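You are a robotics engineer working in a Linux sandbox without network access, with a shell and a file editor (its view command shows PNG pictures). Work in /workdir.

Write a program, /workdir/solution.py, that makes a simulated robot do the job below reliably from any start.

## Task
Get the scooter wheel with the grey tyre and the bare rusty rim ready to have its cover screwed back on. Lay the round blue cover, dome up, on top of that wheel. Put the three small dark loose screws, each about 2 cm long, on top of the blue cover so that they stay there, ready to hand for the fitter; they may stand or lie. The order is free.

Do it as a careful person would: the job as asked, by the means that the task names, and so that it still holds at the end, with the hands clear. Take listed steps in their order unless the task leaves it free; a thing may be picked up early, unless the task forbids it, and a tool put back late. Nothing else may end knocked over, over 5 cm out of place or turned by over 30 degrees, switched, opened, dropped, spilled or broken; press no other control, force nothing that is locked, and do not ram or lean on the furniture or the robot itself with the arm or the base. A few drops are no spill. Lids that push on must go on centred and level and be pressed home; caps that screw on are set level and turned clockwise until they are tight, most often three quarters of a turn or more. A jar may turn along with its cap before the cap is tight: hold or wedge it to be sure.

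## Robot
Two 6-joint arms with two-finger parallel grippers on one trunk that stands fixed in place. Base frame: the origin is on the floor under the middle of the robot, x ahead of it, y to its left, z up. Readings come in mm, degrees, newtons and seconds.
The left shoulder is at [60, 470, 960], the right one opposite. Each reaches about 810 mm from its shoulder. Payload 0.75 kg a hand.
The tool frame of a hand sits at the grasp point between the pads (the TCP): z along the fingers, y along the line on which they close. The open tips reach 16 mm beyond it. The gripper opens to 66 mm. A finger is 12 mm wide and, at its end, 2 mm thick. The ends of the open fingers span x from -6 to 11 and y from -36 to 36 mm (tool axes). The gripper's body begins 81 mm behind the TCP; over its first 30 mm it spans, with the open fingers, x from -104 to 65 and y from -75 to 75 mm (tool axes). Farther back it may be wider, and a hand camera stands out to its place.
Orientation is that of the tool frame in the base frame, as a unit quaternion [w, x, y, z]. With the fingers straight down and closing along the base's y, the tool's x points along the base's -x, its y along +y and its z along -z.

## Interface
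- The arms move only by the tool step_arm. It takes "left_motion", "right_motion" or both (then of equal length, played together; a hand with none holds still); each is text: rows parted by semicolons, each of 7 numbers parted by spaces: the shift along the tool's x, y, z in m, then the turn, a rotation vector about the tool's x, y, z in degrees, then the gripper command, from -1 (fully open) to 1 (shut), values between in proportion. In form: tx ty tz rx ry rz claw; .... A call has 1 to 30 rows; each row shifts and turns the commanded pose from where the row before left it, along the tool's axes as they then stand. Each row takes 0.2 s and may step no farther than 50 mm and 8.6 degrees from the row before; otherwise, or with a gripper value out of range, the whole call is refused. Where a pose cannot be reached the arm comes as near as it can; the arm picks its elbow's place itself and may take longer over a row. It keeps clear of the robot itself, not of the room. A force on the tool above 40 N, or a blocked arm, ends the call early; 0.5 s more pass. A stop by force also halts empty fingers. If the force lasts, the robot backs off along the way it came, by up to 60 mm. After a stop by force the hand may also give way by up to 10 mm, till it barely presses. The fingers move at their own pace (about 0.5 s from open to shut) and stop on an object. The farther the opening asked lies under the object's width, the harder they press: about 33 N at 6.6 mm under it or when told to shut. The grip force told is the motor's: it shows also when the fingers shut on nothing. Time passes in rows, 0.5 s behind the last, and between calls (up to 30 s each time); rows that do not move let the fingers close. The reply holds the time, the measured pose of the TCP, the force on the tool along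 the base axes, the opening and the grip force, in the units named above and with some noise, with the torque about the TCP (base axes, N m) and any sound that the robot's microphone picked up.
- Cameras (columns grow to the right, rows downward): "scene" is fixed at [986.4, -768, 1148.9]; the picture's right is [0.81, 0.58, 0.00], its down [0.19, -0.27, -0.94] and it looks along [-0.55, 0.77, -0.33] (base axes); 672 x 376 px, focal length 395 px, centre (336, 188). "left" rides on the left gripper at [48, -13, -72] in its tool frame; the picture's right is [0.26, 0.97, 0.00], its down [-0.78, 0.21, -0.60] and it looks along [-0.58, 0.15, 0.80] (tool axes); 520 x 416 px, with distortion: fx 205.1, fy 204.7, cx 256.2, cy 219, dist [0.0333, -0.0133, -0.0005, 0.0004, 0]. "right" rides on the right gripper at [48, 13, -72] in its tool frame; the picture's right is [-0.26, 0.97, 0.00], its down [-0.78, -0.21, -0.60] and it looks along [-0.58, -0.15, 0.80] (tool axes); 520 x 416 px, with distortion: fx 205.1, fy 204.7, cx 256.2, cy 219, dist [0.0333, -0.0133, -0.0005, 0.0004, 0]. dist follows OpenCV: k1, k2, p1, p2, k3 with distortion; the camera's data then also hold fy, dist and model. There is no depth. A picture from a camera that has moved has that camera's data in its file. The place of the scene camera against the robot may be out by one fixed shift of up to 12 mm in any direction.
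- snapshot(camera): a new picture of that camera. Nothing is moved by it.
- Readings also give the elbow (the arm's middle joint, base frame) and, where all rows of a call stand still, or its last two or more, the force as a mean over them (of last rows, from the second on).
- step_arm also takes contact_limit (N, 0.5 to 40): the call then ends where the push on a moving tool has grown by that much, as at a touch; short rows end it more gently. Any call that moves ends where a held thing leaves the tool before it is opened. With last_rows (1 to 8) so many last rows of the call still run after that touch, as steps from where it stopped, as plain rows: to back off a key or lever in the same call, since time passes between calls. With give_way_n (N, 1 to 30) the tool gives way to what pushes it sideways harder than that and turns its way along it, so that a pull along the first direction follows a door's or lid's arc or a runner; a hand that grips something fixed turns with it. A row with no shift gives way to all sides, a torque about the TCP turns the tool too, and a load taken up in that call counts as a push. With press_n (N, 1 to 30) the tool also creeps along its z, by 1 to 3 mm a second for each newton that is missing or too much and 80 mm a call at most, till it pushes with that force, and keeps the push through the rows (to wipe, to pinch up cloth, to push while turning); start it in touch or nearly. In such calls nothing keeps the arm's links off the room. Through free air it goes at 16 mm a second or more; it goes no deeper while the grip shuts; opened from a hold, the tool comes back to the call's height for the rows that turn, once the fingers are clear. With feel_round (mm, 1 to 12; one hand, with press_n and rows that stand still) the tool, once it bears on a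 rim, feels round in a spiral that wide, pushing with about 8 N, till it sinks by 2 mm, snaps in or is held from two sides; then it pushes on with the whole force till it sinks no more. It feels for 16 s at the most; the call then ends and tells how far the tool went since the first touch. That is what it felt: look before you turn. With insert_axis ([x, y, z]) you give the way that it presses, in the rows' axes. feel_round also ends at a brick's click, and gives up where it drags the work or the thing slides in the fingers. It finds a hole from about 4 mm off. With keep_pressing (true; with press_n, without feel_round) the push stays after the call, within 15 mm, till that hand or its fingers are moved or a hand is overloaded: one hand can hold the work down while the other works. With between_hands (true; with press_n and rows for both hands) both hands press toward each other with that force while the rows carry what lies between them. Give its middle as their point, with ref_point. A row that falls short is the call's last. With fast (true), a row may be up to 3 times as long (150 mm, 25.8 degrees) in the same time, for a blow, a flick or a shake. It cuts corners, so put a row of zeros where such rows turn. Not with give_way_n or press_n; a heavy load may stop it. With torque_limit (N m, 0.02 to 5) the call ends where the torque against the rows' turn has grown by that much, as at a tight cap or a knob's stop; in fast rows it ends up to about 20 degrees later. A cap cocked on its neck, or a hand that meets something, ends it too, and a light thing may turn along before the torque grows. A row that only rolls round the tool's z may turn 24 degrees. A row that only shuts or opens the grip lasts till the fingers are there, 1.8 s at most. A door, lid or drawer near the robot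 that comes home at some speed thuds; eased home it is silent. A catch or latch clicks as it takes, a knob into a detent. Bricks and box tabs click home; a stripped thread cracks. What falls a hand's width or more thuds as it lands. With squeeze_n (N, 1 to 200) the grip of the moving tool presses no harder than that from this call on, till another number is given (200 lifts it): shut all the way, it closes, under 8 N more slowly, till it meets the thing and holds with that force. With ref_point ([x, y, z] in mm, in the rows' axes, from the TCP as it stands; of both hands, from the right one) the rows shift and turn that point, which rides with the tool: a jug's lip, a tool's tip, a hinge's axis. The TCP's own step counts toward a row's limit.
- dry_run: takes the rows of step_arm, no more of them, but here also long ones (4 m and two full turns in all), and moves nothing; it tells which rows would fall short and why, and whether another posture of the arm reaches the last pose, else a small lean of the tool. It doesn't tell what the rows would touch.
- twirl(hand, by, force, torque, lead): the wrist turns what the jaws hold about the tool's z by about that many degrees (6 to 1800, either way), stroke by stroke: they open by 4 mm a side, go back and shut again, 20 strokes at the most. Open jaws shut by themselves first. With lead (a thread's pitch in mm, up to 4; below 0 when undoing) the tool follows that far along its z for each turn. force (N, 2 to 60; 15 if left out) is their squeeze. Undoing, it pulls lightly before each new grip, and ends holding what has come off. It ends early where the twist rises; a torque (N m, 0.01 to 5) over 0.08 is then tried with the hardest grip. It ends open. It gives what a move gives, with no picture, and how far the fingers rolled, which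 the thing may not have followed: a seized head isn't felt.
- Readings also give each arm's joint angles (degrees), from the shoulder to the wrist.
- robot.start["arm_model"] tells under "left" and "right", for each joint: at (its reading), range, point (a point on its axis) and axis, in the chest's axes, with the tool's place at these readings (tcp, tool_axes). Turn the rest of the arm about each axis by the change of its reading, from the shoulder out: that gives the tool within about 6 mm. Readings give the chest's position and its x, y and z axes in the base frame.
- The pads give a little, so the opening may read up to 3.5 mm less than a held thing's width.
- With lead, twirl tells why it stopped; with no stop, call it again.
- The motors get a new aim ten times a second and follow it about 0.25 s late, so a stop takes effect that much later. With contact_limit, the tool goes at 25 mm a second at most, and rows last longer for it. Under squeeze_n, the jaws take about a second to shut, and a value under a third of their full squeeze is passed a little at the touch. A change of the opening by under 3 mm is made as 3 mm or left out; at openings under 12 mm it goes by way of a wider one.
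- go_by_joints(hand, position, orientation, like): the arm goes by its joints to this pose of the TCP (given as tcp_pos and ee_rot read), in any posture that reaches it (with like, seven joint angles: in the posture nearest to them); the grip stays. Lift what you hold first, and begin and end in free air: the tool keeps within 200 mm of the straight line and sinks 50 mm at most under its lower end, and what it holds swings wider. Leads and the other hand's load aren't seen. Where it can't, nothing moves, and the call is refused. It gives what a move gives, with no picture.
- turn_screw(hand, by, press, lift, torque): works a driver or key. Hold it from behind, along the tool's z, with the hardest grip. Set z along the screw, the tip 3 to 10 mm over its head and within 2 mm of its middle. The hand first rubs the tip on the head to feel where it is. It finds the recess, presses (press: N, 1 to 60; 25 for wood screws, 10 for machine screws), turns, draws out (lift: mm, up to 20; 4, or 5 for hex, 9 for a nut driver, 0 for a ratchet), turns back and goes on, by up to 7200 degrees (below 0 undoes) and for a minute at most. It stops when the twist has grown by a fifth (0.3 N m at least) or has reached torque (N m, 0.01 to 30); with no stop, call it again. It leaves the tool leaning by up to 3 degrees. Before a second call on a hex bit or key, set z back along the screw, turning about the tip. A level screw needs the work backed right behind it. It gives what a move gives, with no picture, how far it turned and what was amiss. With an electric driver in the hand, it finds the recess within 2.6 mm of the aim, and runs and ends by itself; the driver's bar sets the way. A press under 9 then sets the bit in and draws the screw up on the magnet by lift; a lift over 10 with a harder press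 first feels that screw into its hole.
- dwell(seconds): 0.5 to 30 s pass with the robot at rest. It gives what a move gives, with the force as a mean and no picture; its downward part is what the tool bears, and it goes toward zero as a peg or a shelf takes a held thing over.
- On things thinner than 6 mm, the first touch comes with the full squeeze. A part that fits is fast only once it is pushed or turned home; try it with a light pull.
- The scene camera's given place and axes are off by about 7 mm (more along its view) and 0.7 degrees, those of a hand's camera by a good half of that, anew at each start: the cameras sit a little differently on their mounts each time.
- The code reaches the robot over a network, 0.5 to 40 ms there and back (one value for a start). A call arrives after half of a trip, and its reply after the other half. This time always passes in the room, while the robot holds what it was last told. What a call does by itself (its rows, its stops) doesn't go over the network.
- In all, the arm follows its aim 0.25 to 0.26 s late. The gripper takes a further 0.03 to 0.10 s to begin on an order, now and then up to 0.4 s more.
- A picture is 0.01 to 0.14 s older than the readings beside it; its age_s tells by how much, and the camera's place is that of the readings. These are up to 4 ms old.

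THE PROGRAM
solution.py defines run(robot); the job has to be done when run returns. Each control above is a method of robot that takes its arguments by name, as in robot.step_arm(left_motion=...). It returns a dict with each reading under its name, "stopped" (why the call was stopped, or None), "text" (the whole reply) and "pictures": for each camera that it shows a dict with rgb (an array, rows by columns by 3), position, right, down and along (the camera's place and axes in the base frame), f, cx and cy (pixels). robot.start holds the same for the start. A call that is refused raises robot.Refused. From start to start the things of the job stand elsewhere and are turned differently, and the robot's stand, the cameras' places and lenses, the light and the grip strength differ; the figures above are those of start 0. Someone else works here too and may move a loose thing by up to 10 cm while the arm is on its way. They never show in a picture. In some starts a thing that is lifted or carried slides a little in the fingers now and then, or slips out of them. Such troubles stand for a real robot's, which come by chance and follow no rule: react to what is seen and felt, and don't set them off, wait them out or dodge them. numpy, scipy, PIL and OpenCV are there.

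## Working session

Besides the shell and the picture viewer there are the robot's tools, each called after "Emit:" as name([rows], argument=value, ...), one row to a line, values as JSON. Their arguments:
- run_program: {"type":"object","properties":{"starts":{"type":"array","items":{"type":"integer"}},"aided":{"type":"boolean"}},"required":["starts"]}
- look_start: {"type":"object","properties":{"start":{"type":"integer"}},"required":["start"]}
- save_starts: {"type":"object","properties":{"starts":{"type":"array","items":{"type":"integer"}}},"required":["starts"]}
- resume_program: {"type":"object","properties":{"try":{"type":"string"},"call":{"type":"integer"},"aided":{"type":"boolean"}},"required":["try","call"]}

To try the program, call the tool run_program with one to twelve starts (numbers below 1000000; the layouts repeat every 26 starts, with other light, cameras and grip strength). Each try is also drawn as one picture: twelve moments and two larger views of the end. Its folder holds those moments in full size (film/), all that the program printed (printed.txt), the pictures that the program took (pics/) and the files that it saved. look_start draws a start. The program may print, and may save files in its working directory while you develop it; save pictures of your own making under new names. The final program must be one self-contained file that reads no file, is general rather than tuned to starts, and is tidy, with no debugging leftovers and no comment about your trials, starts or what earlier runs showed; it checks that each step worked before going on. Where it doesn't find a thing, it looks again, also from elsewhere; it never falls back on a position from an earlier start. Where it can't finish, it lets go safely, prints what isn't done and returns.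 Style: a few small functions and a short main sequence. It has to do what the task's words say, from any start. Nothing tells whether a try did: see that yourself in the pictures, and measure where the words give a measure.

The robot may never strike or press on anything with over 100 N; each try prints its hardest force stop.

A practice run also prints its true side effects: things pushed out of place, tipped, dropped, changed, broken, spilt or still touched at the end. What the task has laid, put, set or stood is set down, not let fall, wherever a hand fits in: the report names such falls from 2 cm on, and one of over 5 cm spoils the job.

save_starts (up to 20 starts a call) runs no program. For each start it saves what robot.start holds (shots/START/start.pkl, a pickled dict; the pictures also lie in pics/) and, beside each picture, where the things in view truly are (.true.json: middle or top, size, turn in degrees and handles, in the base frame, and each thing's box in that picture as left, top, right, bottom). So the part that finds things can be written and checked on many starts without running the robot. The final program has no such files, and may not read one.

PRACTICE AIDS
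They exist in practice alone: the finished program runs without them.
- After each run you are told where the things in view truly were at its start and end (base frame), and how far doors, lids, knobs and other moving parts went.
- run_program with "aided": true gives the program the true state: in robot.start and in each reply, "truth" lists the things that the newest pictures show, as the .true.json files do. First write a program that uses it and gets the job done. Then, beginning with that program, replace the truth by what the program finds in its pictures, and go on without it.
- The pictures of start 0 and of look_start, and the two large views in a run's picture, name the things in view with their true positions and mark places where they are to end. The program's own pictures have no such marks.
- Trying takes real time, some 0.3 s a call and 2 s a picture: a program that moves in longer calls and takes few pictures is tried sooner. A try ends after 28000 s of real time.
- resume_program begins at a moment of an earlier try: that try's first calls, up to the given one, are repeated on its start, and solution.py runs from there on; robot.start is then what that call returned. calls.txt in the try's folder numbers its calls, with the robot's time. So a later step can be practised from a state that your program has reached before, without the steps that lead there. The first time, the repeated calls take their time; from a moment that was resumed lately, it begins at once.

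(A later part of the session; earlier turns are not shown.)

```bash
cd /workdir && cat final.sh build.sh && wc -l src/*.py && cat src/a_motion.py
```

```text
#!/bin/bash
cd /workdir
cat src/[a-y]*.py | grep -v '^ *\(log\|note\)(' | python -c "
import sys,re
s=sys.stdin.read().replace('except Trouble as trouble:','except Trouble:')
open('solution.py','w').write(s)"
python -m py_compile solution.py; python -m pyflakes solution.py 2>/dev/null; wc -l solution.py; grep -n 'log(\|note(\|truth\|print' solution.py
#!/bin/bash
cd /workdir; cat src/[a-y]*.py $1 dev/spy.py > solution.py; python -m py_compile solution.py
  254 src/a_motion.py
  120 src/b_vision.py
   83 src/c_hand.py
  241 src/d_cover.py
  177 src/e_screws.py
  180 src/f_fetch.py
 1055 total
"""Lay the blue cover on the scooter wheel, then put the three loose screws on the cover.

The left hand pinches the cover by its edge and tips it onto the rim while the right hand's camera
watches. A fingertip centres it and presses it home. The right hand then fetches the screws one by
one and lays them on the dome, tip uphill.
Lengths are in mm and angles in degrees, in the base frame unless said otherwise.
"""

from contextlib import suppress
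from copy import copy
from dataclasses import dataclass, replace
from functools import lru_cache
from itertools import product

import cv2
import numpy as np
from scipy.optimize import least_squares
from scipy.spatial import KDTree
from scipy.spatial.transform import Rotation

UP = np.array([0.0, 0.0, 1.0])
DOWNWARD = [0, 0, 90, 0, 60, 0]  # joint angles of a posture with the fingers down
SIDEWAYS = [0, 20, 130, -50, -60, 90]  # and of one with the fingers level, one over the other


class Trouble(Exception):
    """A step could not be done."""


def check(condition, trouble):
    if not condition:
        raise Trouble(trouble)


def unit(v):
    return v / np.sqrt(np.einsum("...i,...i", v, v))[..., None]


def turn(vector):
    """Rotation matrix of a rotation vector in degrees."""
    return Rotation.from_rotvec(vector, degrees=True).as_matrix()


def turn_vector(matrix):
    return Rotation.from_matrix(matrix).as_rotvec(degrees=True)


def heading(yaw):
    return np.array([np.cos(np.radians(yaw)), np.sin(np.radians(yaw)), 0.0])


def yaw_of(v):
    return np.degrees(np.arctan2(v[1], v[0]))


def attitude(yaw, lean=0.0, roll=0.0):
    """Tool axes with the fingers leaning from straight down toward the heading yaw."""
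    return turn([0, 0, yaw]) @ turn([0, -lean, 0]) @ np.diag([-1.0, 1.0, -1.0]) @ turn([0, 0, roll])


class Arm:
    """One arm: its kinematics, and moves that make up for the friction in its joints."""

    JOINTS = [0, 1, 3, 4, 5, 6]
    # Degrees by which each joint stands beyond its command when it rises and when it falls.
    LAG = np.array([[-0.12, 0.3, 0.0, -0.1, -0.15, -0.1], [0.14, 2.2, 0.6, 0.1, 0.3, 0.1]])

    def __init__(self, robot, side):
        self.robot, self.side, self.reply = robot, side, robot.start
        model, chest = robot.start["arm_model"][side], np.array(robot.start["chest position"])
        self.rest, limits, points, axes = (np.array(model[k])[self.JOINTS] for k in ("at", "range", "point", "axis"))
        self.limits, self.points, self.axes = limits + [0.5, -0.5], points + chest, unit(axes)
        self.shoulder = self.points[1]
        self.tool = np.array(model["tcp"]) + chest, Rotation.from_matrix(np.transpose(model["tool_axes"])).as_matrix()
        self.lag, self.opening, self.aim = self.LAG.copy(), 66.0, self.rest - self.LAG.mean(0)
        self.offset = np.zeros(6)  # true joint angles less their readings
        self.heard = ""

    def read(self, name):
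        return np.array(self.reply[f"{self.side}_{name}"])

    def forward(self, q, offset=None):
        """Place and axes of the tool at the joint readings q, and their Jacobian."""
        angles = q - self.rest + (self.offset if offset is None else offset)
        R, t, axes, points = np.eye(3), np.zeros(3), [], []
        for axis, point, Q in zip(self.axes, self.points, turn(self.axes * angles[:, None])):
            axes.append(R @ axis)
            points.append(R @ point + t)
            t, R = t + R @ (point - Q @ point), R @ Q
        p = R @ self.tool[0] + t
        return p, R @ self.tool[1], np.vstack([np.radians(np.cross(axes, p - points)).T, np.transpose(axes)])

    def inverse(self, p, R, seed, offset=None):
        """Joint readings near seed for a pose, and whether they reach it."""
        q = np.array(seed, float)
        for _ in range(60):
            here, axes, jacobian = self.forward(q, offset)
            miss = np.r_[p - here, turn_vector(R @ axes.T)]
            if np.abs(miss[:3]).max() < 0.02 and np.abs(miss[3:]).max() < 0.1:
                return q, True
            step = np.linalg.solve(jacobian.T @ jacobian + 0.003 * np.eye(6), jacobian.T @ miss)
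            q = np.clip(q + step * min(1, 15 / (np.abs(step).max() + 1e-9)), *self.limits.T)
        return q, np.abs(miss[:3]).max() < 0.3 and np.abs(miss[3:]).max() < 1

    def solve(self, p, R, seed):
        q, reached = self.inverse(p, R, seed)
        check(reached, f"the {self.side} hand cannot reach {p.round()}")
        return q

    def reaches(self, p, R, elbow=32):
        """Whether a pose is in reach, with the wrist well bent and the elbow by that many degrees."""
        q, reached = self.inverse(p, R, DOWNWARD)
        return reached and q[2] > elbow and q[4] > 15 and abs(q[3]) < 95

    def best_in_reach(self, options, shifts):
        """The best option (score, place, axes, ...) in reach, the more gladly if it stays so under these shifts."""
        trials = [(score - cost, share, *rest) for score, *rest in options for cost, share in ((0, 1), (30, 0.15))]
        for _, share, p, R, *rest in sorted(trials, key=lambda trial: -trial[0]):
            if all(self.reaches(p + share * shift, R) for shift in shifts):
                return p, R, *rest
        raise Trouble(f"the {self.side} hand has no way to get at its work")

    def joints(self):
        axes = Rotation.from_quat(np.roll(self.read("ee_rot"), -1)).as_matrix()
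        return self.inverse(self.read("tcp_pos"), axes, self.read("joint angles")[self.JOINTS], 0)[0]

    def pose(self):
        return self.forward(self.joints())[:2]

    def arrive(self, reply, aim):
        self.reply = reply
        self.heard += reply.get("heard", "")
        trouble = reply["stopped"] or "hand out of reach" in reply["text"] and f"the {self.side} hand fell short"
        self.aim = self.joints() if trouble else aim
        check(not trouble, trouble)

    def send(self, aims):
        """Command the joint angles, one set a row, in halves where a step is too long."""
        aims, rows, at = list(aims), [], self.aim
        while aims:
            (was, axes, _), (p, R, _) = self.forward(at, 0), self.forward(aims[0], 0)
            shift, swing = axes.T @ (p - was), turn_vector(axes.T @ R)
            if np.linalg.norm(shift) > 48 or np.linalg.norm(swing) > 8.3:
                aims.insert(0, (at + aims[0]) / 2)
                continue
            rows.append(" ".join(f"{v:.6f}" for v in (*shift / 1000, *swing, 1 - self.opening / 33)))
            at = aims.pop(0)
            if len(rows) == 30 or not aims:
                self.arrive(self.robot.step_arm(**{self.side + "_motion": ";".join(rows)}), at)
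                rows = []

    def follow(self, poses, learn=True):
        """Lead the tool through closely spaced poses, each joint commanded ahead by its lag."""
        q = turned = self.joints()
        lag, way, aims = q - self.aim, np.full(6, -1), []
        for p, R in poses:
            before, q = q, self.solve(p, R, q) if len(aims) == len(poses) - 1 else self.inverse(p, R, q)[0]
            check(np.abs(q - before).max() < 35, f"the {self.side} wrist would have to flip over")
            moving = np.abs(q - turned) > 0.06
            way, turned = np.where(moving, q < turned, way), np.where(moving, q, turned)
            lag = np.where(way >= 0, self.lag[way, range(6)], lag)
            aims.append(q - lag)
        self.send(aims + aims[-1:])
        now = self.joints()
        for j in np.flatnonzero((way >= 0) & learn):
            nominal = self.LAG[way[j], j]
            self.lag[way[j], j] = np.clip(lag[j] + 0.6 * (now[j] - q[j]), nominal - 1.5, nominal + 1.5)

    def move(self, p, R=None, pace=20.0, learn=True):
        """Straight move, by at most pace mm a row."""
        here, axes = self.pose()
        swing = np.zeros(3) if R is None else turn_vector(axes.T @ R)
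        count = int(np.ceil(max(np.linalg.norm(p - here) / pace, np.linalg.norm(swing) / min(4, pace / 3), 1)))
        shares = np.arange(1, count + 1) / count
        shares = np.r_[shares[:-1], 1 - 0.4 / count, 1 - 0.1 / count, 1] if count > 1 else shares
        self.follow([(here + s * (p - here), axes @ turn(s * swing)) for s in shares], learn)

    def settle(self, p, R, within=1.0, pace=20.0):
        """Move, and correct until the tool is within that many mm."""
        for _ in range(8):
            self.move(p, R, pace)
            if np.linalg.norm(self.pose()[0] - p) < within:
                break

    def nudge(self, shift, rows):
        """Shift the command itself evenly, so that joints which are under way go on without a jerk."""
        p, R, _ = self.forward(self.aim)
        step = self.solve(p + shift, R, self.aim) - self.aim
        self.send([self.aim + step * min(1, k / rows) for k in range(1, rows + 2)])

    def sink(self, p, R):
        """Come down the last few mm to p, without turning back."""
        self.move(p + UP, R, pace=2, learn=False)
        for _ in range(4):
            if self.pose()[0][2] < p[2] + 1:
                break
            self.nudge(np.clip(p - self.pose()[0], -3, 3) * [0.5, 0.5, 1], 2)

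    def touch_down(self, p, R, depth=36):
        """Come down to p and on until something holds the tool up, then take the load off again."""
        self.move(p, R, pace=3, learn=False)
        lag, free, steps = self.joints() - self.aim, self.read("contact_force")[2], []
        for _ in range(0, depth, 3):
            height = self.pose()[0][2]
            self.nudge(-3 * UP, 3)
            steps.append(height - self.pose()[0][2])
            stalled = len(steps) > 2 and steps[-1] < 0.7 and sum(steps[-2:]) < 2
            pressed = steps[-1] < 2 and self.read("contact_force")[2] > free + 6
            if stalled or pressed:
                return self.send([(self.aim + self.joints() - lag) / 2, self.joints() - lag])
        raise Trouble(f"the {self.side} hand feels nothing under it")

    def jump(self, p, R, seed=DOWNWARD):
        """Go through free air by the joints, into the posture nearest to seed; a little higher if there is no way."""
        for higher in range(0, 12, 3):
            aim = self.solve(p + higher * UP, R, seed) - self.lag.mean(0)
            goal, axes, _ = self.forward(aim, 0)
            with suppress(self.robot.Refused):
                return self.arrive(self.robot.go_by_joints(
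                    hand=self.side, position=goal.tolist(), like=np.insert(aim, 2, 0).tolist(),
                    orientation=np.roll(Rotation.from_matrix(axes).as_quat(), 1).tolist()), aim)
        raise Trouble(f"the {self.side} hand finds no way to {p.round()}")

    def grip(self, opening, rows=4):
        """Set the fingers to an opening in mm."""
        self.opening = opening
        self.send([self.aim] * rows)

    def holds(self):
        return self.opening == 0 and 2 < self.read("finger_gap") < 25

    def withdraw(self, shift, pace=20.0):
        """Move away by a shift; where that fails, a little more toward the shoulder."""
        goal = self.pose()[0] + shift
        for inward in (0, 10, 25):
            with suppress(Trouble):
                return self.move(goal + inward * unit(self.shoulder - goal), pace=pace)

    def rise(self, height):
        self.withdraw(max(height - self.pose()[0][2], 0) * UP)

    def let_go(self):
        """Set down whatever the fingers hold, open them and draw them back."""
        p, R = self.pose()
        if self.holds():
            with suppress(Trouble):
                self.touch_down(p - 4 * UP, R, 200)
        with suppress(Trouble):
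            self.grip(max(self.opening, 30))
        self.withdraw(-50 * R[:, 2], pace=8)

    def park(self):
        self.rise(self.shoulder[2] + 20)
        self.jump(self.shoulder + [300, 0, 120], attitude(0))
```

```bash
cd /workdir && cat src/b_vision.py src/c_hand.py
```

```text
class View:
    """A picture with the place and axes of its camera."""

    def __init__(self, picture):
        self.rgb = picture["rgb"].astype(np.float32)
        self.origin = np.array(picture["position"], float)
        self.axes = Rotation.from_matrix(np.transpose([picture[k] for k in ("right", "down", "along")])).as_matrix()
        self.focal = np.array([picture["f"], picture.get("fy", picture["f"])])
        self.centre = np.array([picture["cx"], picture["cy"]])
        self.dist = np.array(picture.get("dist", np.zeros(5)), float)

    def project(self, points):
        """Pixels of points; far outside the picture for those behind the camera."""
        x, y, z = np.tensordot(self.axes, points - self.origin, (0, -1))
        z = np.maximum(z, 1e-3)
        r2 = np.minimum((x * x + y * y) / (z * z), 3)
        (fx, fy), (cx, cy), scale = self.focal, self.centre, (1 + r2 * (self.dist[0] + r2 * self.dist[1])) / z
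        return np.clip(np.stack([x * scale * fx + cx, y * scale * fy + cy], -1), -1e4, 1e4)

    def blanked(self, outlines):
        """The view with NaN for what lies within these convex outlines."""
        hidden, view = np.zeros(self.rgb.shape[:2], np.uint8), copy(self)
        for pixels in filter(len, outlines):
            cv2.fillConvexPoly(hidden, cv2.convexHull(pixels.round().astype(np.int32)), 1)
        view.rgb = np.where(cv2.dilate(hidden, np.ones((5, 5)))[..., None] > 0, np.float32(np.nan), self.rgb)
        return view


def sample(image, pixels):
    """Values of an image at a grid of pixels; NaN outside it."""
    return cv2.remap(image, pixels.astype(np.float32), None, cv2.INTER_LINEAR, borderValue=(np.nan,) * 3)


def level_grid(middle, half, pitch):
    """Level square of points round a middle."""
    steps = np.arange(-round(half / pitch), round(half / pitch) + 1) * pitch
    return middle + np.stack([*np.meshgrid(steps, steps), np.zeros((len(steps),) * 2)], -1)


def blueness(rgb):
    return np.clip((rgb[..., 2] - rgb[..., 0]) / 150, 0, 1)


def rustiness(rgb):
    return np.clip(4 * (rgb[..., 0] - rgb[..., 2]) / (rgb[..., 0] + rgb[..., 2] + 40), -1, 1)


@dataclass
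class Disc:
    """A round thing, seen by its outline: shade is greater inside the outline than outside."""

    name: str
    radius: float
    shade: object
    centre: np.ndarray = None
    normal: np.ndarray = None
    support: float = 0.0

    def outline(self, count=120):
        a = unit(np.cross([0, 1, 0], self.normal))
        angles = np.linspace(0, 2 * np.pi, count, endpoint=False)[:, None]
        return self.centre + self.radius * (np.cos(angles) * a + np.sin(angles) * np.cross(self.normal, a))

    def tilt(self):
        return np.degrees(np.arccos(self.normal[2]))


def search_disc(view, disc):
    """The level place in front of the robot where a picture is most like the disc."""
    shade, best = disc.shade(view.rgb), (-np.inf, None)
    r = np.linalg.norm(level_grid(0, disc.radius + 36, 6), axis=-1) - disc.radius
    inside, outside = (r < -4) & (r > -30), (r > 4) & (r < 36)
    kernel = inside / inside.sum() - outside / outside.sum()
    for z in range(720, 960, 12):
        grid = level_grid([550, 0, z], 750, 6)
        score = cv2.filter2D(np.nan_to_num(sample(shade, view.project(grid))), -1, kernel)
        best = max(best, (score.max(), grid.reshape(-1, 3)[score.argmax()]), key=lambda b: b[0])
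    return replace(disc, centre=best[1], normal=UP)


def trace_outline(view, disc, reach):
    """Where the shade falls off within reach mm of the disc's outline: numbers of its points, pixels and normals."""
    points = disc.outline()
    pixels = view.project(points)
    along = unit(np.roll(pixels, -1, 0) - np.roll(pixels, 1, 0) + 1e-9)
    out = along[:, ::-1] * [1, -1] * np.sign((view.origin - disc.centre) @ disc.normal) * -1
    half = np.clip(reach * view.focal[0] / np.linalg.norm(points - view.origin, axis=1), 2.5, 40)[:, None]
    steps = np.arange(-42, 42.1, 0.5)
    profile = sample(disc.shade(view.rgb), pixels[:, None] + steps[:, None] * out[:, None])
    fall = np.nan_to_num(np.roll(profile, 3, 1) - np.roll(profile, -3, 1)) * (np.abs(steps) <= half)
    near_peak = np.abs(steps - steps[fall.argmax(1), None]) < 2.6
    weight = np.maximum(fall - 0.6 * fall.max(1, keepdims=True), 0) * near_peak
    good = np.flatnonzero(fall.max(1) > 0.22)
    shift = (weight[good] @ steps / weight[good].sum(1))[:, None]
    return good, pixels[good] + shift * out[good], out[good]


def outline_misses(view, disc, trace):
    numbers, pixels, normals = trace
    return ((view.project(disc.outline()[numbers]) - pixels) * normals).sum(1)


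def fit_disc(view, disc, reach=25.0, play=5.0):
    """Fit a disc to a picture, starting reach mm and play degrees off at most."""
    def shifted(x):
        return replace(disc, centre=disc.centre + x[:3], normal=turn([x[3], x[4], 0]) @ disc.normal)

    x = np.zeros(5)
    for share in (1, 0.6, 0.3, 0.15, 0.1):
        trace = trace_outline(view, shifted(x), reach * share)
        x = least_squares(lambda x: np.r_[outline_misses(view, shifted(x), trace), x[:3] / (2 * reach), x[3:] / play],
                          x, loss="cauchy", f_scale=max(0.5, 3 * share)).x
    misses = outline_misses(view, shifted(x), trace)
    return replace(shifted(x), support=np.sum(np.abs(misses) < 1.0) / len(disc.outline()))


COVER = Disc("cover", 133.5, blueness)
RIM = Disc("wheel", 138.0, rustiness)


def finger_edges(gap, length):
    """The outlines of both fingers in the tool frame, from the tips back by length: finger, corner, point."""
    tip = np.array([[4.87, gap / 2 + 2.6, 16], [4.87, gap / 2, 16], [-4.6, gap / 2, 16]])
    finger = np.vstack([tip[0] + length * np.array([0.19, 0.47, -1]), tip, tip[2] + length * np.array([-0.17, 0, -1])])
    return np.array([finger * [1, -1, 1], finger])


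class Hand(Arm):
    """An arm with its camera, which it sets right by what it sees."""

    def __init__(self, robot, side):
        super().__init__(robot, side)
        p, R = self.pose()
        view = View(robot.start["pictures"][side])
        self.given_lens, self.lens_axes = (view.origin - p) @ R, R.T @ view.axes
        self.lens = self.given_lens

    def snapshot(self):
        view = View(self.robot.snapshot(camera=self.side)["pictures"][self.side])
        R = view.axes @ self.lens_axes.T
        view.joints = self.inverse(view.origin - R @ self.given_lens, R, self.joints(), 0)[0]
        view.gap = float(self.read("finger_gap"))
        return view

    def placed(self, view, offset=None):
        """The view with its camera where it truly was."""
        p, R, _ = self.forward(view.joints, offset)
        view = copy(view)
        view.origin, view.axes = p + R @ self.lens, R @ self.lens_axes
        return view

    def in_tool(self, view):
        view = copy(view)
        view.origin, view.axes = self.lens, self.lens_axes
        return view

    def cleared(self, view):
        """The placed view with the hand's own fingers blanked out."""
        return self.placed(view).blanked(self.in_tool(view).project(finger_edges(view.gap, 55)))

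    def look(self):
        return self.cleared(self.snapshot())

    def find_lens(self, views):
        """Find the camera's place on its mount from where the open fingertips show."""
        corners, view = finger_edges(views[0].gap, 18), self.in_tool(views[0])
        first, step = corners[:, [0, 2, 3]], (corners[:, [1, 3, 4]] - corners[:, [0, 2, 3]])
        points = (first + np.linspace(0.12, 0.88, 10)[:, None, None, None] * step).reshape(10, -1, 3)
        along = (unit(step) * [[[1]], [[-1]]]).reshape(-1, 3)
        grey = cv2.GaussianBlur(np.sqrt(np.mean([v.rgb for v in views], (0, 3))) / 4, (0, 0), 1)

        def contrast(shifts, width):
            moved = points - shifts.reshape(-1, 1, 1, 3)
            pixels = view.project(moved)
            out = width * unit(view.project(moved + along) - pixels)[..., ::-1] * [1, -1]
            outside, inside = (sample(grey, (pixels + s * out).reshape(len(moved), -1, 2)) for s in (1, -1))
            return np.tanh(np.nan_to_num(outside - inside)).mean(1)

        shifts = np.stack(np.meshgrid(*[np.arange(-14, 14.1, 1.4)] * 3), -1).reshape(-1, 3)
        best = shifts[contrast(shifts, 3).argmax()]
        for scale in (0.15, 0.03):
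            best = (best + scale * shifts)[contrast(best + scale * shifts, 1.2).argmax()]
        self.lens = self.lens + best

    def calibrate(self, sightings):
        """Find the joints' offsets from views of one level disc, each with the disc as fitted to it."""
        views, discs = zip(*sightings)
        traces = [trace_outline(view, disc, 3) for view, disc in sightings]
        x = np.r_[self.offset, np.mean([disc.centre for disc in discs], 0)]

        def misses(x):
            disc = replace(discs[0], centre=x[6:], normal=UP)
            return [outline_misses(self.placed(view, x[:6]), disc, trace) for view, trace in zip(views, traces)]

        for scale in (5, 1, 0.5):
            x = least_squares(lambda x: np.concatenate([*misses(x), x[:6] * [20, 20, 20, 0.5, 0.5, 0.5]]), x,
                              loss="soft_l1", f_scale=scale).x
            disc = replace(discs[0], centre=x[6:], normal=UP)
            traces = [trace_outline(self.placed(view, x[:6]), disc, 3) for view in views]
        fitting = min(np.sum(np.abs(miss) < 1.5) for miss in misses(x))
        return x[:6], replace(disc, support=fitting / len(disc.outline()))
```

```bash
cd /workdir && cat src/d_cover.py
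```

```text
PINCH = 106.0  # distance of the grasp point from the cover's middle
HOLES = 102.7  # and of its screw holes
PROFILE = [0, 45, 75, 80, 133], [18, 15, 11, 6, 0]  # of the cover: radii, and its heights there over its edge


def locate(view, disc, least=0.45):
    """The disc where it fits a picture best, be it at its last place or another; None if it isn't seen."""
    starts = [search_disc(view, disc)] + ([] if disc.centre is None else [disc])
    fits = [(start, fit_disc(view, start)) for start in starts]
    good = [fit for start, fit in fits if fit.support >= least and np.linalg.norm(fit.centre - start.centre) < 80]
    return max(good, key=lambda fit: fit.support, default=None)


def scene_view(robot):
    return View(robot.snapshot(camera="scene")["pictures"]["scene"])


def find(hand, disc):
    """Look for a disc with the scene camera, and failing that with the hand's from several places."""
    found = locate(scene_view(hand.robot), disc, 0.6)
    for yaw in np.sign(hand.shoulder[1]) * np.array([-45, -25, 0]):
        if not found:
            hand.jump(hand.shoulder + 400 * heading(yaw) + 130 * UP, attitude(yaw, 15))
            found = locate(hand.look(), disc)
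    check(found, f"the {disc.name} is nowhere to be seen")
    return found


def survey(hand, disc, poses):
    """Look at a level disc from these poses about it, and set the hand right by it."""
    for _ in range(3):
        views = []
        for shift, R in poses:
            hand.move(disc.centre + shift, R)
            views.append(hand.snapshot())
        if hand.lens is hand.given_lens:
            hand.find_lens(views)
        sightings = [(view, fit) for view in map(hand.cleared, views) if (fit := locate(view, disc, 0.35))]
        if len(sightings) > 1:
            offset, found = hand.calibrate(sightings)
            log(hand.side, hand.lens - hand.given_lens, offset, found.centre, found.support, [int(100 * f.support) for _, f in sightings])
            if found.support > 0.35:
                hand.offset = offset
                return found
        disc = sightings[-1][1] if sightings else find(hand, disc)
    raise Trouble(f"the {disc.name} cannot be made out from close by")


def level(yaw, dip=0.0):
    """Tool axes with one finger over the other, pointing dip degrees below the heading yaw."""
    return attitude(yaw, 90 - dip, -90)


def dip_of(R):
    return np.degrees(np.arcsin(-R[2, 2]))


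def wheel_poses(right, rim):
    """Poses about the rim's middle from which the right hand sees the whole wheel."""
    yaw = yaw_of(rim.centre - right.shoulder)
    return [(up * UP - back * heading(yaw), attitude(yaw, lean))
            for up, back, lean in ((230, 200, 20), (140, 100, 32), (190, 140, 30))]


def survey_wheel(right):
    """Find the wheel's rim, and leave the right hand looking at it."""
    rim = find(right, RIM)
    poses = wheel_poses(right, rim)
    right.jump(rim.centre + poses[0][0], poses[0][1])
    return survey(right, rim, poses)


def watch_cover(right, rim, cover):
    """The cover over the wheel as the right hand sees it, from a second place if need be; None if it doesn't."""
    for shift, R in wheel_poses(right, rim)[::2]:
        if found := locate(right.look(), cover):
            return found
        right.move(rim.centre + shift, R)
    return None


def take_cover(left, rim):
    """Pinch the cover by its overhanging edge and lift it."""
    first = find(left, COVER)
    seen = locate(scene_view(left.robot), first)

    def check_unmoved():
        now = seen and locate(scene_view(left.robot), seen)
        check(not now or np.linalg.norm(now.centre - seen.centre) < 15, "the cover has been moved")

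    poses = [([-90, 40, 180], attitude(-22, 5)), ([-130, 90, 180], attitude(-35, 20))]
    left.opening = 66
    left.jump(first.centre + poses[0][0], poses[0][1])
    cover = survey(left, first, poses)
    check(cover.centre[2] > rim.centre[2] + 40, "the cover lies too low for the hand to get under its edge")
    ahead, R = heading(-47), level(-47, -6)
    left.move(cover.centre - 190 * ahead + 180 * UP)
    left.jump(cover.centre - 190 * ahead + 140 * UP, level(-47), SIDEWAYS)
    cover = survey(left, cover, [(140 * UP - 190 * ahead, level(-47, 10)), (90 * UP - 230 * ahead, level(-47)),
                                 (50 * UP - 175 * ahead, R)])
    left.move(cover.centre - 170 * ahead, R)
    check_unmoved()
    left.settle(cover.centre - PINCH * ahead + 3 * UP, R, 1.5, pace=10)
    check_unmoved()
    left.grip(12)
    left.grip(0, 6)
    log("gap", left.read("finger_gap"), truth="wheel cover")
    check(left.holds(), "the fingers missed the cover")
    left.move(left.pose()[0] + 45 * UP, pace=8, learn=False)
    log("lifted", left.read("finger_gap"), truth="wheel cover")


def lower_cover(left, right, rim, yaw):
    """Bring the held cover down aslant till its far edge rests on the rim; returns where it then is."""
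    ahead = heading(yaw)
    left.move((rim.centre - PINCH * ahead) * [1, 1, 0] + left.pose()[0][2] * UP, level(yaw, -6), pace=12)
    held = watch_cover(right, rim, replace(COVER, centre=left.pose()[0] + PINCH * ahead, normal=UP))
    log("carried", left.read("finger_gap"), held and held.support, truth="wheel cover")
    for above in (38, 18, 3):
        check(held and left.holds(), "the cover is not in the hand")
        p, R = left.pose()
        slant = turn(max(18, held.tilt() - dip_of(R) + 7) * np.cross(UP, ahead))
        goal = replace(held, normal=slant @ UP,
                       centre=rim.centre + above * UP + (COVER.radius + 4) * ahead - COVER.radius * slant @ ahead)
        swing = turn(np.degrees(np.cross(held.normal, goal.normal)))
        left.settle(goal.centre + swing @ (p - held.centre), swing @ R, 1 + above / 10, pace=10)
        held = watch_cover(right, rim, goal)
        log("held", held and held.centre - goal.centre, held and round(held.tilt(), 1), left.read("finger_gap"), truth="wheel cover")
    check(held and left.holds(), "the cover is not in the hand")
    return held


def ease_off(left, held, rim, yaw):
    """Open and dip the fingers so that the cover's near edge slides down the lower one onto the rim."""
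    (p, R), ahead, depth = left.pose(), heading(yaw), COVER.radius - PINCH
    edge = held.centre - COVER.radius * unit(ahead - held.normal * (ahead @ held.normal))
    shift = rim.centre - (COVER.radius - 4) * ahead + 37 * UP - edge
    dip, rest = dip_of(R), p - depth * R[:, 2]
    for share in (0.15, 0.35, 0.6, 1):
        R, left.opening = level(yaw, dip + share * (43 - dip)), min(66, 4 + 110 * share)
        left.move(rest + share * shift + depth * R[:, 2] - left.opening / 2 * R[:, 1], R, pace=6)
    for _ in range(4):
        left.move(left.pose()[0] - 16 * ahead, R, pace=4)


def cover_wheel(left, right, rim):
    """Lay the cover on the wheel, and see that it lies level in the middle."""
    yaw = yaw_of(rim.centre - left.shoulder) + 18
    for _ in range(4):
        try:
            if not left.holds():
                take_cover(left, rim)
            ease_off(left, lower_cover(left, right, rim, yaw), rim, yaw)
        except Trouble as trouble:
            log("TROUBLE", trouble, truth="wheel cover")
            if left.holds():
                left.rise(rim.centre[2] + 120)
                continue
            left.let_go()
        left.park()
        laid = watch_cover(right, rim, replace(COVER, centre=rim.centre, normal=UP))
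        log("laid", laid and laid.centre - rim.centre, laid and laid.tilt(), laid and laid.support, truth="wheel cover")
        if laid and np.linalg.norm(laid.centre - rim.centre) < 20 and laid.tilt() < 6:
            return replace(laid, centre=np.r_[laid.centre[:2], rim.centre[2]], normal=UP)
    raise Trouble("the cover does not lie on the wheel")


def on_cover(cover, points):
    """The points of the laid cover's surface over or under these."""
    radius = np.linalg.norm((points - cover.centre)[..., :2], axis=-1)
    return points * [1, 1, 0] + (cover.centre[2] + np.interp(radius, *PROFILE))[..., None] * UP


def map_cover(right, cover):
    """A grid of points on the laid cover, their radii, and which of them look dark and which dull to the hand."""
    right.grip(66)
    view, grid = right.look(), on_cover(cover, level_grid(cover.centre, 126, 0.7))
    radius = np.linalg.norm((grid - cover.centre)[..., :2], axis=-1)
    red, _, blue = np.moveaxis(np.nan_to_num(sample(view.rgb, view.project(grid)), nan=255), -1, 0)
    dark = cv2.morphologyEx(np.log(blue + 8), cv2.MORPH_BLACKHAT, np.ones((25, 25))) > 0.6
    dull = (blue - red < 0.3 * (blue + red + 20)) & (blue < 170)
    return grid, radius, dark & (radius < 120), dull & (radius < 120)


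def find_middle(right, rim, cover):
    """The laid cover with its middle where its screw holes put it, which is truer than its half-sunk outline."""
    shift, R = wheel_poses(right, rim)[-1]
    right.jump(rim.centre + shift, R)
    grid, radius, dark, _ = map_cover(right, cover)
    holes = grid[dark & (radius > 90)][:, :2]
    check(len(holes) > 30, "the cover's screw holes are not seen")
    fit = least_squares(lambda middle: np.linalg.norm(holes - middle, axis=1) - HOLES, cover.centre[:2], loss="soft_l1",
                        f_scale=3)
    return replace(cover, centre=np.r_[fit.x, cover.centre[2]])


def choose_push(hands, cover, way):
    """The hand, and its pose on the dome's flank, that can best push the cover that way."""
    for hand in sorted(hands, key=lambda hand: way @ unit(hand.shoulder - cover.centre)):
        ahead = heading(yaw_of(cover.centre - hand.shoulder))
        options = [(radius - lean, on_cover(cover, cover.centre - radius * way) - 16 * R[:, 2], R)
                   for radius, lean in product((55, 88), range(12, 41, 4)) for R in [attitude(yaw_of(ahead), lean)]]
        with suppress(Trouble):
            return hand, *hand.best_in_reach(options, (60 * UP, 15 * ahead))
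    raise Trouble("neither hand reaches the cover's flank")


def push_cover(hand, p, R, way, distance):
    """Press the shut fingers on the cover at p and shove it that way, till it snaps on or they have gone that far."""
    hand.opening = 0
    hand.jump(p + 60 * UP, R)
    hand.move(p + 24 * UP, R, pace=6)
    hand.touch_down(p + 11 * UP, R)
    start, against_skid = hand.pose()[0], heading(yaw_of(hand.shoulder - p))
    for shift in [against_skid - 3 * UP] * 5 + [2 * way] * 18:
        moved = (hand.pose()[0] - start) * [1, 1, 0]
        log("   push", moved @ way, moved @ np.cross(UP, way), hand.read("contact_force"), truth="wheel cover")
        if "snap" in hand.heard or moved @ way > distance:
            break
        hand.nudge(shift - 0.4 * (moved - (moved @ way) * way), 2)
    hand.withdraw(40 * UP, pace=6)


def press_home(left, right, rim, cover):
    """Centre the laid cover under a light press until it is heard to snap on; returns where it then is."""
    for _ in range(6):
        with suppress(Trouble):
            cover = find_middle(right, rim, cover)
            shift = rim.centre - cover.centre
            hand, p, R = choose_push((left, right), cover, unit(shift))
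            log("press", hand.side, -shift, int(np.linalg.norm(p + 16 * R[:, 2] - cover.centre)), round(90 - dip_of(R)), truth="wheel cover")
            right.park()
            push_cover(hand, p, R, unit(shift), np.linalg.norm(shift) + 10)
        left.park()
        right.park()
        if "snap" in left.heard + right.heard:
            return replace(cover, centre=rim.centre + 3 * UP)
    print("Not done: the cover lies on the wheel, but was not heard to snap on.")
    return cover
```

```bash
cd /workdir && cat src/e_screws.py
```

```text
WHEEL_HEIGHT = 90.0  # of the rim over the bench
# The ways in which a screw can rest: the height of its head, and the direction from head to tip.
POSTURES = [(17.0, -UP), (3.0, UP)] + [(6.0, unit(heading(yaw) - 0.2 * UP)) for yaw in range(0, 360, 15)]
# Tours of places to look for screws from, about the rim's middle, each place with the hand's best heading and lean.
ROWS = [[([x, y, 60], 10, 0) for x in np.linspace(-190, 130, 8)] for y in (-300, -410, -210)]
ROUND_TYRE = [(258 * heading(yaw) - 38 * UP, yaw + 180, 35) for yaw in range(-122, -57, 8)]
TOURS = [ROWS[0], ROUND_TYRE, *ROWS[1:]]


@dataclass
class Screw:
    head: np.ndarray
    height: float
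    axis: np.ndarray
    likeness: float
    hold: float = 2.0  # how far from its head it is to be taken

    def stands(self):
        return self.height > 10

    def askew(self, R):
        """By how many degrees it is out of square with the fingers of a tool with these axes."""
        return np.degrees(np.arcsin(min(abs(self.axis @ R[:, 1]) / 0.98, 1)))

    def ends(self):
        return np.array([self.head, self.head + 15 * self.axis])


def screw_outline(origin, heads, axis):
    """Outlines of screws as seen from origin: points, outward normals, and which of the points show."""
    sight = unit(heads - origin)[:, None]
    side = unit(np.cross(sight, axis) + 1e-9)
    along, cos = np.cross(side, sight), np.abs(sight @ axis)[..., None]
    sin = np.sqrt(1.000001 - cos ** 2)
    depth, length = np.hypot(6 * cos, 2.6 * sin), 17 * sin + 2.7 * cos
    angle, place = np.radians(np.arange(10, 360, 20))[:, None], np.repeat(np.linspace(5, 16, 5), 2)[:, None]
    edge, x, y = np.tile([1, -1], 5)[:, None] * side, np.sin(angle) * side, np.cos(angle) * along
    points = np.concatenate([6 * x + depth * y, place * axis + 2.7 * edge, 17 * axis + 2.7 * cos * along], 1)
    shown = np.concatenate([(np.cos(angle) < 0.85) | (length < depth), place * sin > depth, length > depth + 1], 1)
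    return heads[:, None] + points, np.concatenate([unit(depth * x + 6 * y), edge, along], 1), shown[..., 0]


@lru_cache(maxsize=1)
def screw_cues(view):
    """The direction of the edges in a view, as a doubled angle so that their sign plays no part, and its redness."""
    light = cv2.GaussianBlur(np.log(view.rgb + 4).mean(-1), (0, 0), 0.4)
    redness = cv2.GaussianBlur(np.log(view.rgb + 20) @ np.float32([1, -0.5, -0.5]), (0, 0), 1)
    y, x = np.gradient(np.array([light, 6 * redness]), axis=(1, 2))
    edges = np.stack([x * x - y * y, 2 * x * y], -1).sum(0) / ((x * x + y * y).sum(0) + 0.004)[..., None]
    return edges, redness


def all_round(values, normals, seen):
    """The means of values along outlines, less what comes from one side alone, as it does at a shadow's edge."""
    weights = seen / np.maximum(seen.sum(1, keepdims=True), 1)
    mean = (weights * np.nan_to_num(values)).sum(1)
    spread = weights * np.nan_to_num(values - mean[:, None])
    return mean - np.abs((spread * normals).sum(1)) - np.abs((spread * normals ** 2).sum(1))


def screw_likeness(view, heads, axis):
    """For each place of a screw's head, how well its outline shows, redder within; NaN where the view doesn't tell."""
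    (edges, redness), places, likeness = screw_cues(view), heads.reshape(-1, 3), np.full(heads.shape[:-1], np.nan)
    visible = np.isfinite(sample(redness, view.project(heads.reshape(len(heads), -1, 3)))).ravel()
    in_view = np.flatnonzero(visible & (np.linalg.norm(places - view.origin, axis=1) < 270))
    for first in range(0, len(in_view), 5000):
        some = in_view[first:first + 5000]
        points, normals, shown = screw_outline(view.origin, places[some], axis)
        on = view.project(points)
        out = view.project(points + normals) - on
        normals = unit(out + 1e-9) @ [1, 1j]
        shape = (sample(edges, on) @ [1, -1j] * normals ** 2).real
        colour = np.tanh((sample(redness, on - 2.2 * out) - sample(redness, on + 1.2 * out)) / 0.05)
        seen = shown & np.isfinite(shape + colour)
        fit = all_round(0.55 * shape + 0.45 * colour, normals, seen)
        likeness.flat[some] = np.where(seen.sum(1) > 0.7 * shown.sum(1), fit, np.nan)
    return likeness


def evidence(view, bench, height, axis):
    """How like a screw in one posture each place on the bench is, weighted by the view's closeness, and the weights."""
    likeness = screw_likeness(view, bench + height * UP, axis)
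    weight = np.isfinite(likeness) * np.minimum((240 / np.linalg.norm(bench - view.origin, axis=-1)) ** 2, 3.5)
    return weight * cv2.dilate(np.nan_to_num(likeness), np.ones((3, 3))), weight


def likely_screws(sums, bench, rim):
    """The screws that the evidence summed up for each posture speaks for."""
    maps, screws = sums[:, 0] / np.maximum(sums[:, 1] + 0.3, 3), []
    best = cv2.blur(maps.max(0), (2, 2)) * (np.linalg.norm((bench - rim.centre)[..., :2], axis=-1) > 202)
    while best.max() > 0.17 and len(screws) < 8:
        at = np.unravel_index(best.argmax(), best.shape)
        height, axis = POSTURES[maps[:, at[0], at[1]].argmax()]
        screws.append(Screw(bench[at] + height * UP, height, axis, best[at]))
        best[np.linalg.norm(bench - bench[at], axis=-1) < 20] = 0
    return screws


def pinpoint(view, screw, reach, swing=12):
    """The screw where it best fits a close view, at its height and up to reach mm and swing degrees from before."""
    for half, pitch, angles in ((reach, 0.8, range(-swing, swing + 1, 12)), (0.9, 0.3, (-5, 0, 5))):
        fits = []
        for axis in [turn(angle * UP) @ screw.axis for angle in ((0,) if screw.stands() else angles)]:
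            heads = level_grid(screw.head + 4 * (screw.axis - axis), half, pitch)
            likeness = np.nan_to_num(screw_likeness(view, heads, axis))
            head = heads.reshape(-1, 3)[likeness.argmax()]
            fits.append(replace(screw, head=head, axis=axis, likeness=likeness.max()))
        screw = max(fits, key=lambda fit: fit.likeness)
    return screw


def without_tyre(view, rim):
    """The view with the wheel blanked out, whose tread is full of small dark shapes."""
    points = np.vstack([replace(rim, radius=radius, centre=rim.centre + height * UP).outline()
                        for radius, height in ((214, -45), (205, -15), (180, 4))])
    return view.blanked([view.project(points[(points - view.origin) @ view.axes[:, 2] > 20])])


def sweep(right, rim, tour):
    """Views of the bench beside the wheel, from those places of a tour that are in reach."""
    views, right.opening = [], 66
    for place, yaw, lean in tour:
        options = sorted(product(range(-20, 21, 10), range(0, 41, 5)), key=lambda o: abs(o[0]) + abs(o[1] - lean))
        p = rim.centre + place
        R = next((R for R in (attitude(yaw + o[0], o[1]) for o in options) if right.reaches(p, R, 52)), None)
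        if R is not None:
            if not views:
                right.move(p * [1, 1, 0] + (rim.centre[2] + 100) * UP, R)
            right.move(p, R)
            views.append(without_tyre(right.look(), rim))
    right.rise(rim.centre[2] + 60)
    return views


def loose_screws(right, rim, tried):
    """Screws on the bench, the likeliest and least tried first; the search is widened while none is beyond doubt."""
    def worth(screw):
        return screw.likeness - 0.06 * sum(np.linalg.norm(screw.head - head) < 25 for head, _ in tried)

    bench = level_grid(rim.centre + [0, -300, -WHEEL_HEIGHT], 240, 1.5)
    sums = np.zeros((len(POSTURES), 2, *bench.shape[:2]), np.float32)
    for tour in TOURS:
        note("sweep", right, rim)
        views = sweep(right, rim, tour)
        note("swept", right, rim)
        for postures in ([0], range(1, len(POSTURES))):
            for view, k in product(views, postures):
                sums[k] += evidence(view, bench, *POSTURES[k])
            screws = sorted(likely_screws(sums, bench, rim), key=worth, reverse=True)
            log("loose", [(int(100 * s.likeness), int(s.height), true_distance(s.head)) for s in screws[:4]])
            if screws and worth(screws[0]) > 0.42:
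                return screws
    return screws


def inspect_cover(right, cover):
    """Maps of where the cover is dark and where dull, from two sides, and the points of its slots and screws."""
    yaw, maps, taken = yaw_of(cover.centre - right.shoulder), [], []
    for swing in (-20, 20):
        right.jump(cover.centre + 130 * UP - 105 * heading(yaw + swing), attitude(yaw + swing, 28))
        grid, radius, dark, dull = map_cover(right, cover)
        maps.append(np.uint8([dark, dull]))
        taken.append(grid[dark & (radius < 58)])
    return maps, np.vstack(taken)


def count_screws(maps, bare):
    """How many screws make up the dull patches that the cover didn't have when it was bare."""
    counts = []
    for (_, dull), before in zip(maps, bare):
        new = cv2.morphologyEx(dull & ~cv2.dilate(before.max(0), np.ones((17, 17))), cv2.MORPH_OPEN, np.ones((3, 3)))
        areas = np.bincount(cv2.connectedComponents(cv2.dilate(new, np.ones((5, 5))))[1][new > 0])
        counts.append(int(np.ceil(areas[areas > 60] / 310).sum()))
        log("on cover", areas[1:])
    return max(counts)
```

```bash
cd /workdir && cat src/f_fetch.py
```

```text
GRIPS = np.array([4.0, 10.3, 19.0])  # the fingers' gap on a screw's shank, on its head, and on its two ends
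# Points on the half-open fingers, and on the gripper's body and camera, in the tool frame.
FINGERS = np.array([[x * (5 + 0.19 * back), y * (17 + 0.47 * back), 16 - back]
                    for back, x, y in product(range(0, 98, 6), (-1, 1), (-1, 1))])
BODY = np.array([*product((-104, -60, -20, 65), range(-75, 76, 25), (-81, -111)), *product([65], (-10, 13, 36), [-58])])


def clearance(p, R, rim, others):
    """Room between the gripper and the tyre (whose foot is drawn in), the bench, the robot's beam and other screws."""
    points = p + np.vstack([FINGERS, BODY]) @ R.T
    radius, height = np.linalg.norm((points - rim.centre)[:, :2], axis=1), points[:, 2] - rim.centre[2] + WHEEL_HEIGHT
    tyre = np.maximum(radius - np.interp(height, [0, 25], [200, 217]), height - 96).min()
    screws = [max(np.linalg.norm(points - end, axis=1).min() - 8, 0) for other in others for end in other.ends()]
    return min(tyre, height[len(FINGERS):].min(), points[:, 0].min() - 215, *screws)


def astride(screw, R, over):
    """Where the TCP is with the screw between the fingers, and their tips that far over the ground."""
    along = (screw.height - over + 4.9 * R[2, 0]) / -R[2, 2]
    shift = max(screw.hold, 7 * abs(screw.axis @ R[:, 1])) * screw.axis + 4 * (screw.askew(R) > 60) * R[:, 2]
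    return screw.head + (along - 16) * R[:, 2] + shift * [1, 1, 0]


def choose_grasp(right, screw, rim, others, failed):
    """Tool axes with room round a screw, square to it, upright and unlike failed ones if may be, and the hold on it."""
    natural, options = yaw_of(screw.head - right.shoulder), []
    for lean, swing, hold in product(range(0, 49, 4), range(-120, 121, 10), (2,) if screw.stands() else (2, 10)):
        R = attitude(natural + swing, lean)
        p = astride(replace(screw, hold=hold), R, 0)
        room = clearance(p, R, rim, others)
        askew = np.interp(screw.askew(R), [0, 20, 45, 55, 63, 72, 85], [0, 2, 8, 45, 45, 22, 14])
        alike = sum(np.linalg.norm(turn_vector(R.T @ axes)) < 18 for axes in failed)
        cost = abs(swing) / 20 + abs(lean - 6) / 4 + askew + 5 * alike - 2 * screw.axis @ heading(natural + swing)
        if room > -4 and (hold == 2 or screw.askew(R) < 45):
            options.append((np.interp(room, [-4, 3, 14], [-60, 6, 28]) - cost - 2 * hold, p, R, hold))
    ahead = heading(natural)
    return right.best_in_reach(options, (-20 * UP, 25 * ahead, -20 * ahead, 145 * UP + 20 * ahead))[1:]


def hover(right, screw, R, rim):
    """Come close to a screw, looking for it again on the way; returns it as last seen."""
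    right.opening = 30 + 8 * (screw.axis @ R[:, 1]) ** 2
    right.move(screw.head * [1, 1, 0] + (rim.centre[2] + 80) * UP, R)
    for over, reach in ((95, 16), (45, 12)):
        right.move(astride(screw, R, over), R)
        screw = pinpoint(right.look(), screw, reach, 180)
        log("  hover", over, screw.likeness, "S" if screw.stands() else round(yaw_of(screw.axis)), truth=screw.head)
        check(screw.likeness > 0.3, "the screw is not where it was seen")
    return screw


def feel_bench(right, screw, R):
    """Come down astride a screw till the fingers feel the bench; returns the screw at that level."""
    right.move(astride(screw, R, 24), R, pace=6)
    right.touch_down(astride(screw, R, 11), R)
    p, axes = right.pose()
    higher = (p + finger_edges(right.opening, 0) @ axes.T)[..., 2].min() + screw.height - screw.head[2]
    log("  bench", higher, truth=screw.head)
    check(higher < 9, "something is in the way of the fingers")
    ray = screw.head - p - axes @ right.lens
    return replace(screw, head=screw.head + ray * higher / ray[2])


def straddle(right, screw, R):
    """Bring the fingers round a screw, by sight where it isn't lost in their shadow; returns it as last seen."""
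    drift = np.zeros(3)
    for reach in (14, 6, 5, 5, 5, 5):
        seen = pinpoint(right.look(), screw, reach)
        check(seen.likeness > 0.3 or not screw.stands(), "the screw is not between the fingers")
        screw = seen if seen.likeness > 0.42 or screw.stands() else screw
        grasp = astride(screw, R, 8 if screw.stands() else 0.5)
        log("  align", seen.likeness, (grasp - right.pose()[0]) @ R, drift, truth=screw.head)
        if np.all(np.abs((grasp - right.pose()[0]) @ R) < [2.2, 3.5, 2.5]):
            break
        right.settle(grasp - drift + 7 * UP, R, 1.5, pace=6)
        right.sink(grasp - drift, R)
        drift = np.clip(drift + 0.5 * (right.pose()[0] - grasp) * [1, 1, 0], -5, 5)
    return screw


def pick_screw(right, screw, R):
    """Take the screw that is between the fingers; returns its two ends in the tool frame."""
    ends = (screw.ends() - right.pose()[0]) @ R
    right.grip(0, 6)
    gap = right.read("finger_gap")
    log("  grip", gap, round(screw.askew(R)), truth=screw.head)
    check(np.abs(gap - GRIPS).min() < 1.6, "the fingers have no firm hold on the screw")
    right.move(right.pose()[0] - 25 * R[:, 2], R, pace=6)
    check(right.holds(), "the screw has slipped out")
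    ends[:, 1] = (ends[:, 1] - ends[:, 1].mean()) * (gap > 15)
    return ends


def choose_place(right, ends, cover, taken):
    """Tool pose that lays the held screw on a clear part of the dome, its tip uphill so that it cannot roll down."""
    natural, options, taken = yaw_of(cover.centre - right.shoulder), [], KDTree(taken)
    spots = on_cover(cover, level_grid(cover.centre, 45, 3).reshape(-1, 3))
    for lean, swing in product(range(0, 49, 8), range(-100, 101, 10)):
        R = attitude(natural + swing, lean)
        head, tip = ends @ R.T
        ahead = heading(yaw_of(tip - head))
        room = np.minimum(taken.query(spots - 7 * ahead)[0], taken.query(spots + 8 * ahead)[0] + 4)
        aside = np.linalg.norm((spots + 32 * ahead - cover.centre)[:, :2], axis=1)
        stretch = np.linalg.norm(spots - 212 * R[:, 2] + 25 * UP - right.shoulder, axis=1)
        scores = np.minimum(room, 19) - 0.35 * aside - np.interp(stretch, [560, 588, 600], [0, 3, 40])
        p = spots[scores.argmax()] - (head + tip) / 2 * [1, 1, 0] - min(head[2] - 6, tip[2] - 3) * UP
        options.append((scores.max() - abs(head[2] - tip[2] - 5) - abs(swing) / 25, p, R))
    return right.best_in_reach(options, (-5 * UP, 50 * UP))


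def set_screw(right, p, R):
    """Carry the held screw to that pose, lower it until the cover bears it, and let go."""
    right.rise(p[2] + 45)
    midway = (right.pose()[0] + p + 45 * UP) / 2
    out = midway - right.shoulder
    right.move(midway, attitude(yaw_of(out), np.interp(np.linalg.norm(out), [520, 660], [15, 40])))
    for above in (45, 22):
        right.move(p + above * UP, R)
        check(right.holds(), "the screw has slipped out")
    right.touch_down(p + 9 * UP, R)
    log("  down", right.pose()[0] - p, right.read("finger_gap"), p, round(yaw_of(R[:, 2] - R[:, 0])), round(np.degrees(np.arccos(-R[2, 2]))), right.joints()[3:], truth=p)
    right.grip(max(right.read("finger_gap") + 4, 13.5), 3)
    right.grip(right.opening + 6.5, 3)
    right.withdraw(25 * UP, pace=5)
    log("  left", truth=p)


def fetch_screw(right, loose, rim, tried):
    """Take the first of the loose screws and return its ends; tried lists the places and grasps of all attempts."""
    screw, others = loose[0], [other for other in loose[1:] if other.likeness > 0.3]
    failed = [R for head, grasps in tried for R in grasps if np.linalg.norm(head - screw.head) < 25]
    tried.append((screw.head, grasps := []))
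    for _ in range(2):
        R, hold = choose_grasp(right, screw, rim, others, failed)
        log(" grasp", round(yaw_of(-R[:, 0])), round(np.degrees(np.arccos(-R[2, 2]))), clearance(astride(screw, R, 0), R, rim, others), "S" if screw.stands() else round(yaw_of(screw.axis)), "hold", hold)
        expected, screw = screw.axis, hover(right, replace(screw, hold=hold), R, rim)
        if screw.axis @ expected > 0.96:
            break
    grasps.append(R)
    return pick_screw(right, straddle(right, feel_bench(right, screw, R), R), R)


def bring_screws(right, rim, cover):
    """Bring screws from the bench until three are seen on the cover."""
    bare, taken = inspect_cover(right, cover)
    tried, brought, count = [], 0, 0
    for _ in range(12):
        try:
            if count >= 3 or not (loose := loose_screws(right, rim, tried)):
                break
            ends = fetch_screw(right, loose, rim, tried)
            brought += 1
            set_screw(right, *choose_place(right, ends, cover, taken))
        except Trouble as trouble:
            log("TROUBLE", trouble)
            right.let_go()
        right.rise(rim.centre[2] + 80)
        maps, taken = inspect_cover(right, cover)
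        count = min(count_screws(maps, bare), brought)
    check(count >= 3, f"only {count} of the three screws are seen on the cover")


def run(robot):
    left, right = Hand(robot, "left"), Hand(robot, "right")
    undone = "the cover is not on the wheel, nor are the screws on the cover"
    try:
        rim = survey_wheel(right)
        cover = cover_wheel(left, right, rim)
        undone = "the screws are not all on the cover"
        cover = press_home(left, right, rim, cover)
        bring_screws(right, rim, cover)
    except (Trouble, robot.Refused) as trouble:
        print(f"Not done: {undone} ({trouble}).")
    for hand in (left, right):
        with suppress(Trouble, robot.Refused):
            if hand.holds():
                hand.let_go()
            hand.park()
```

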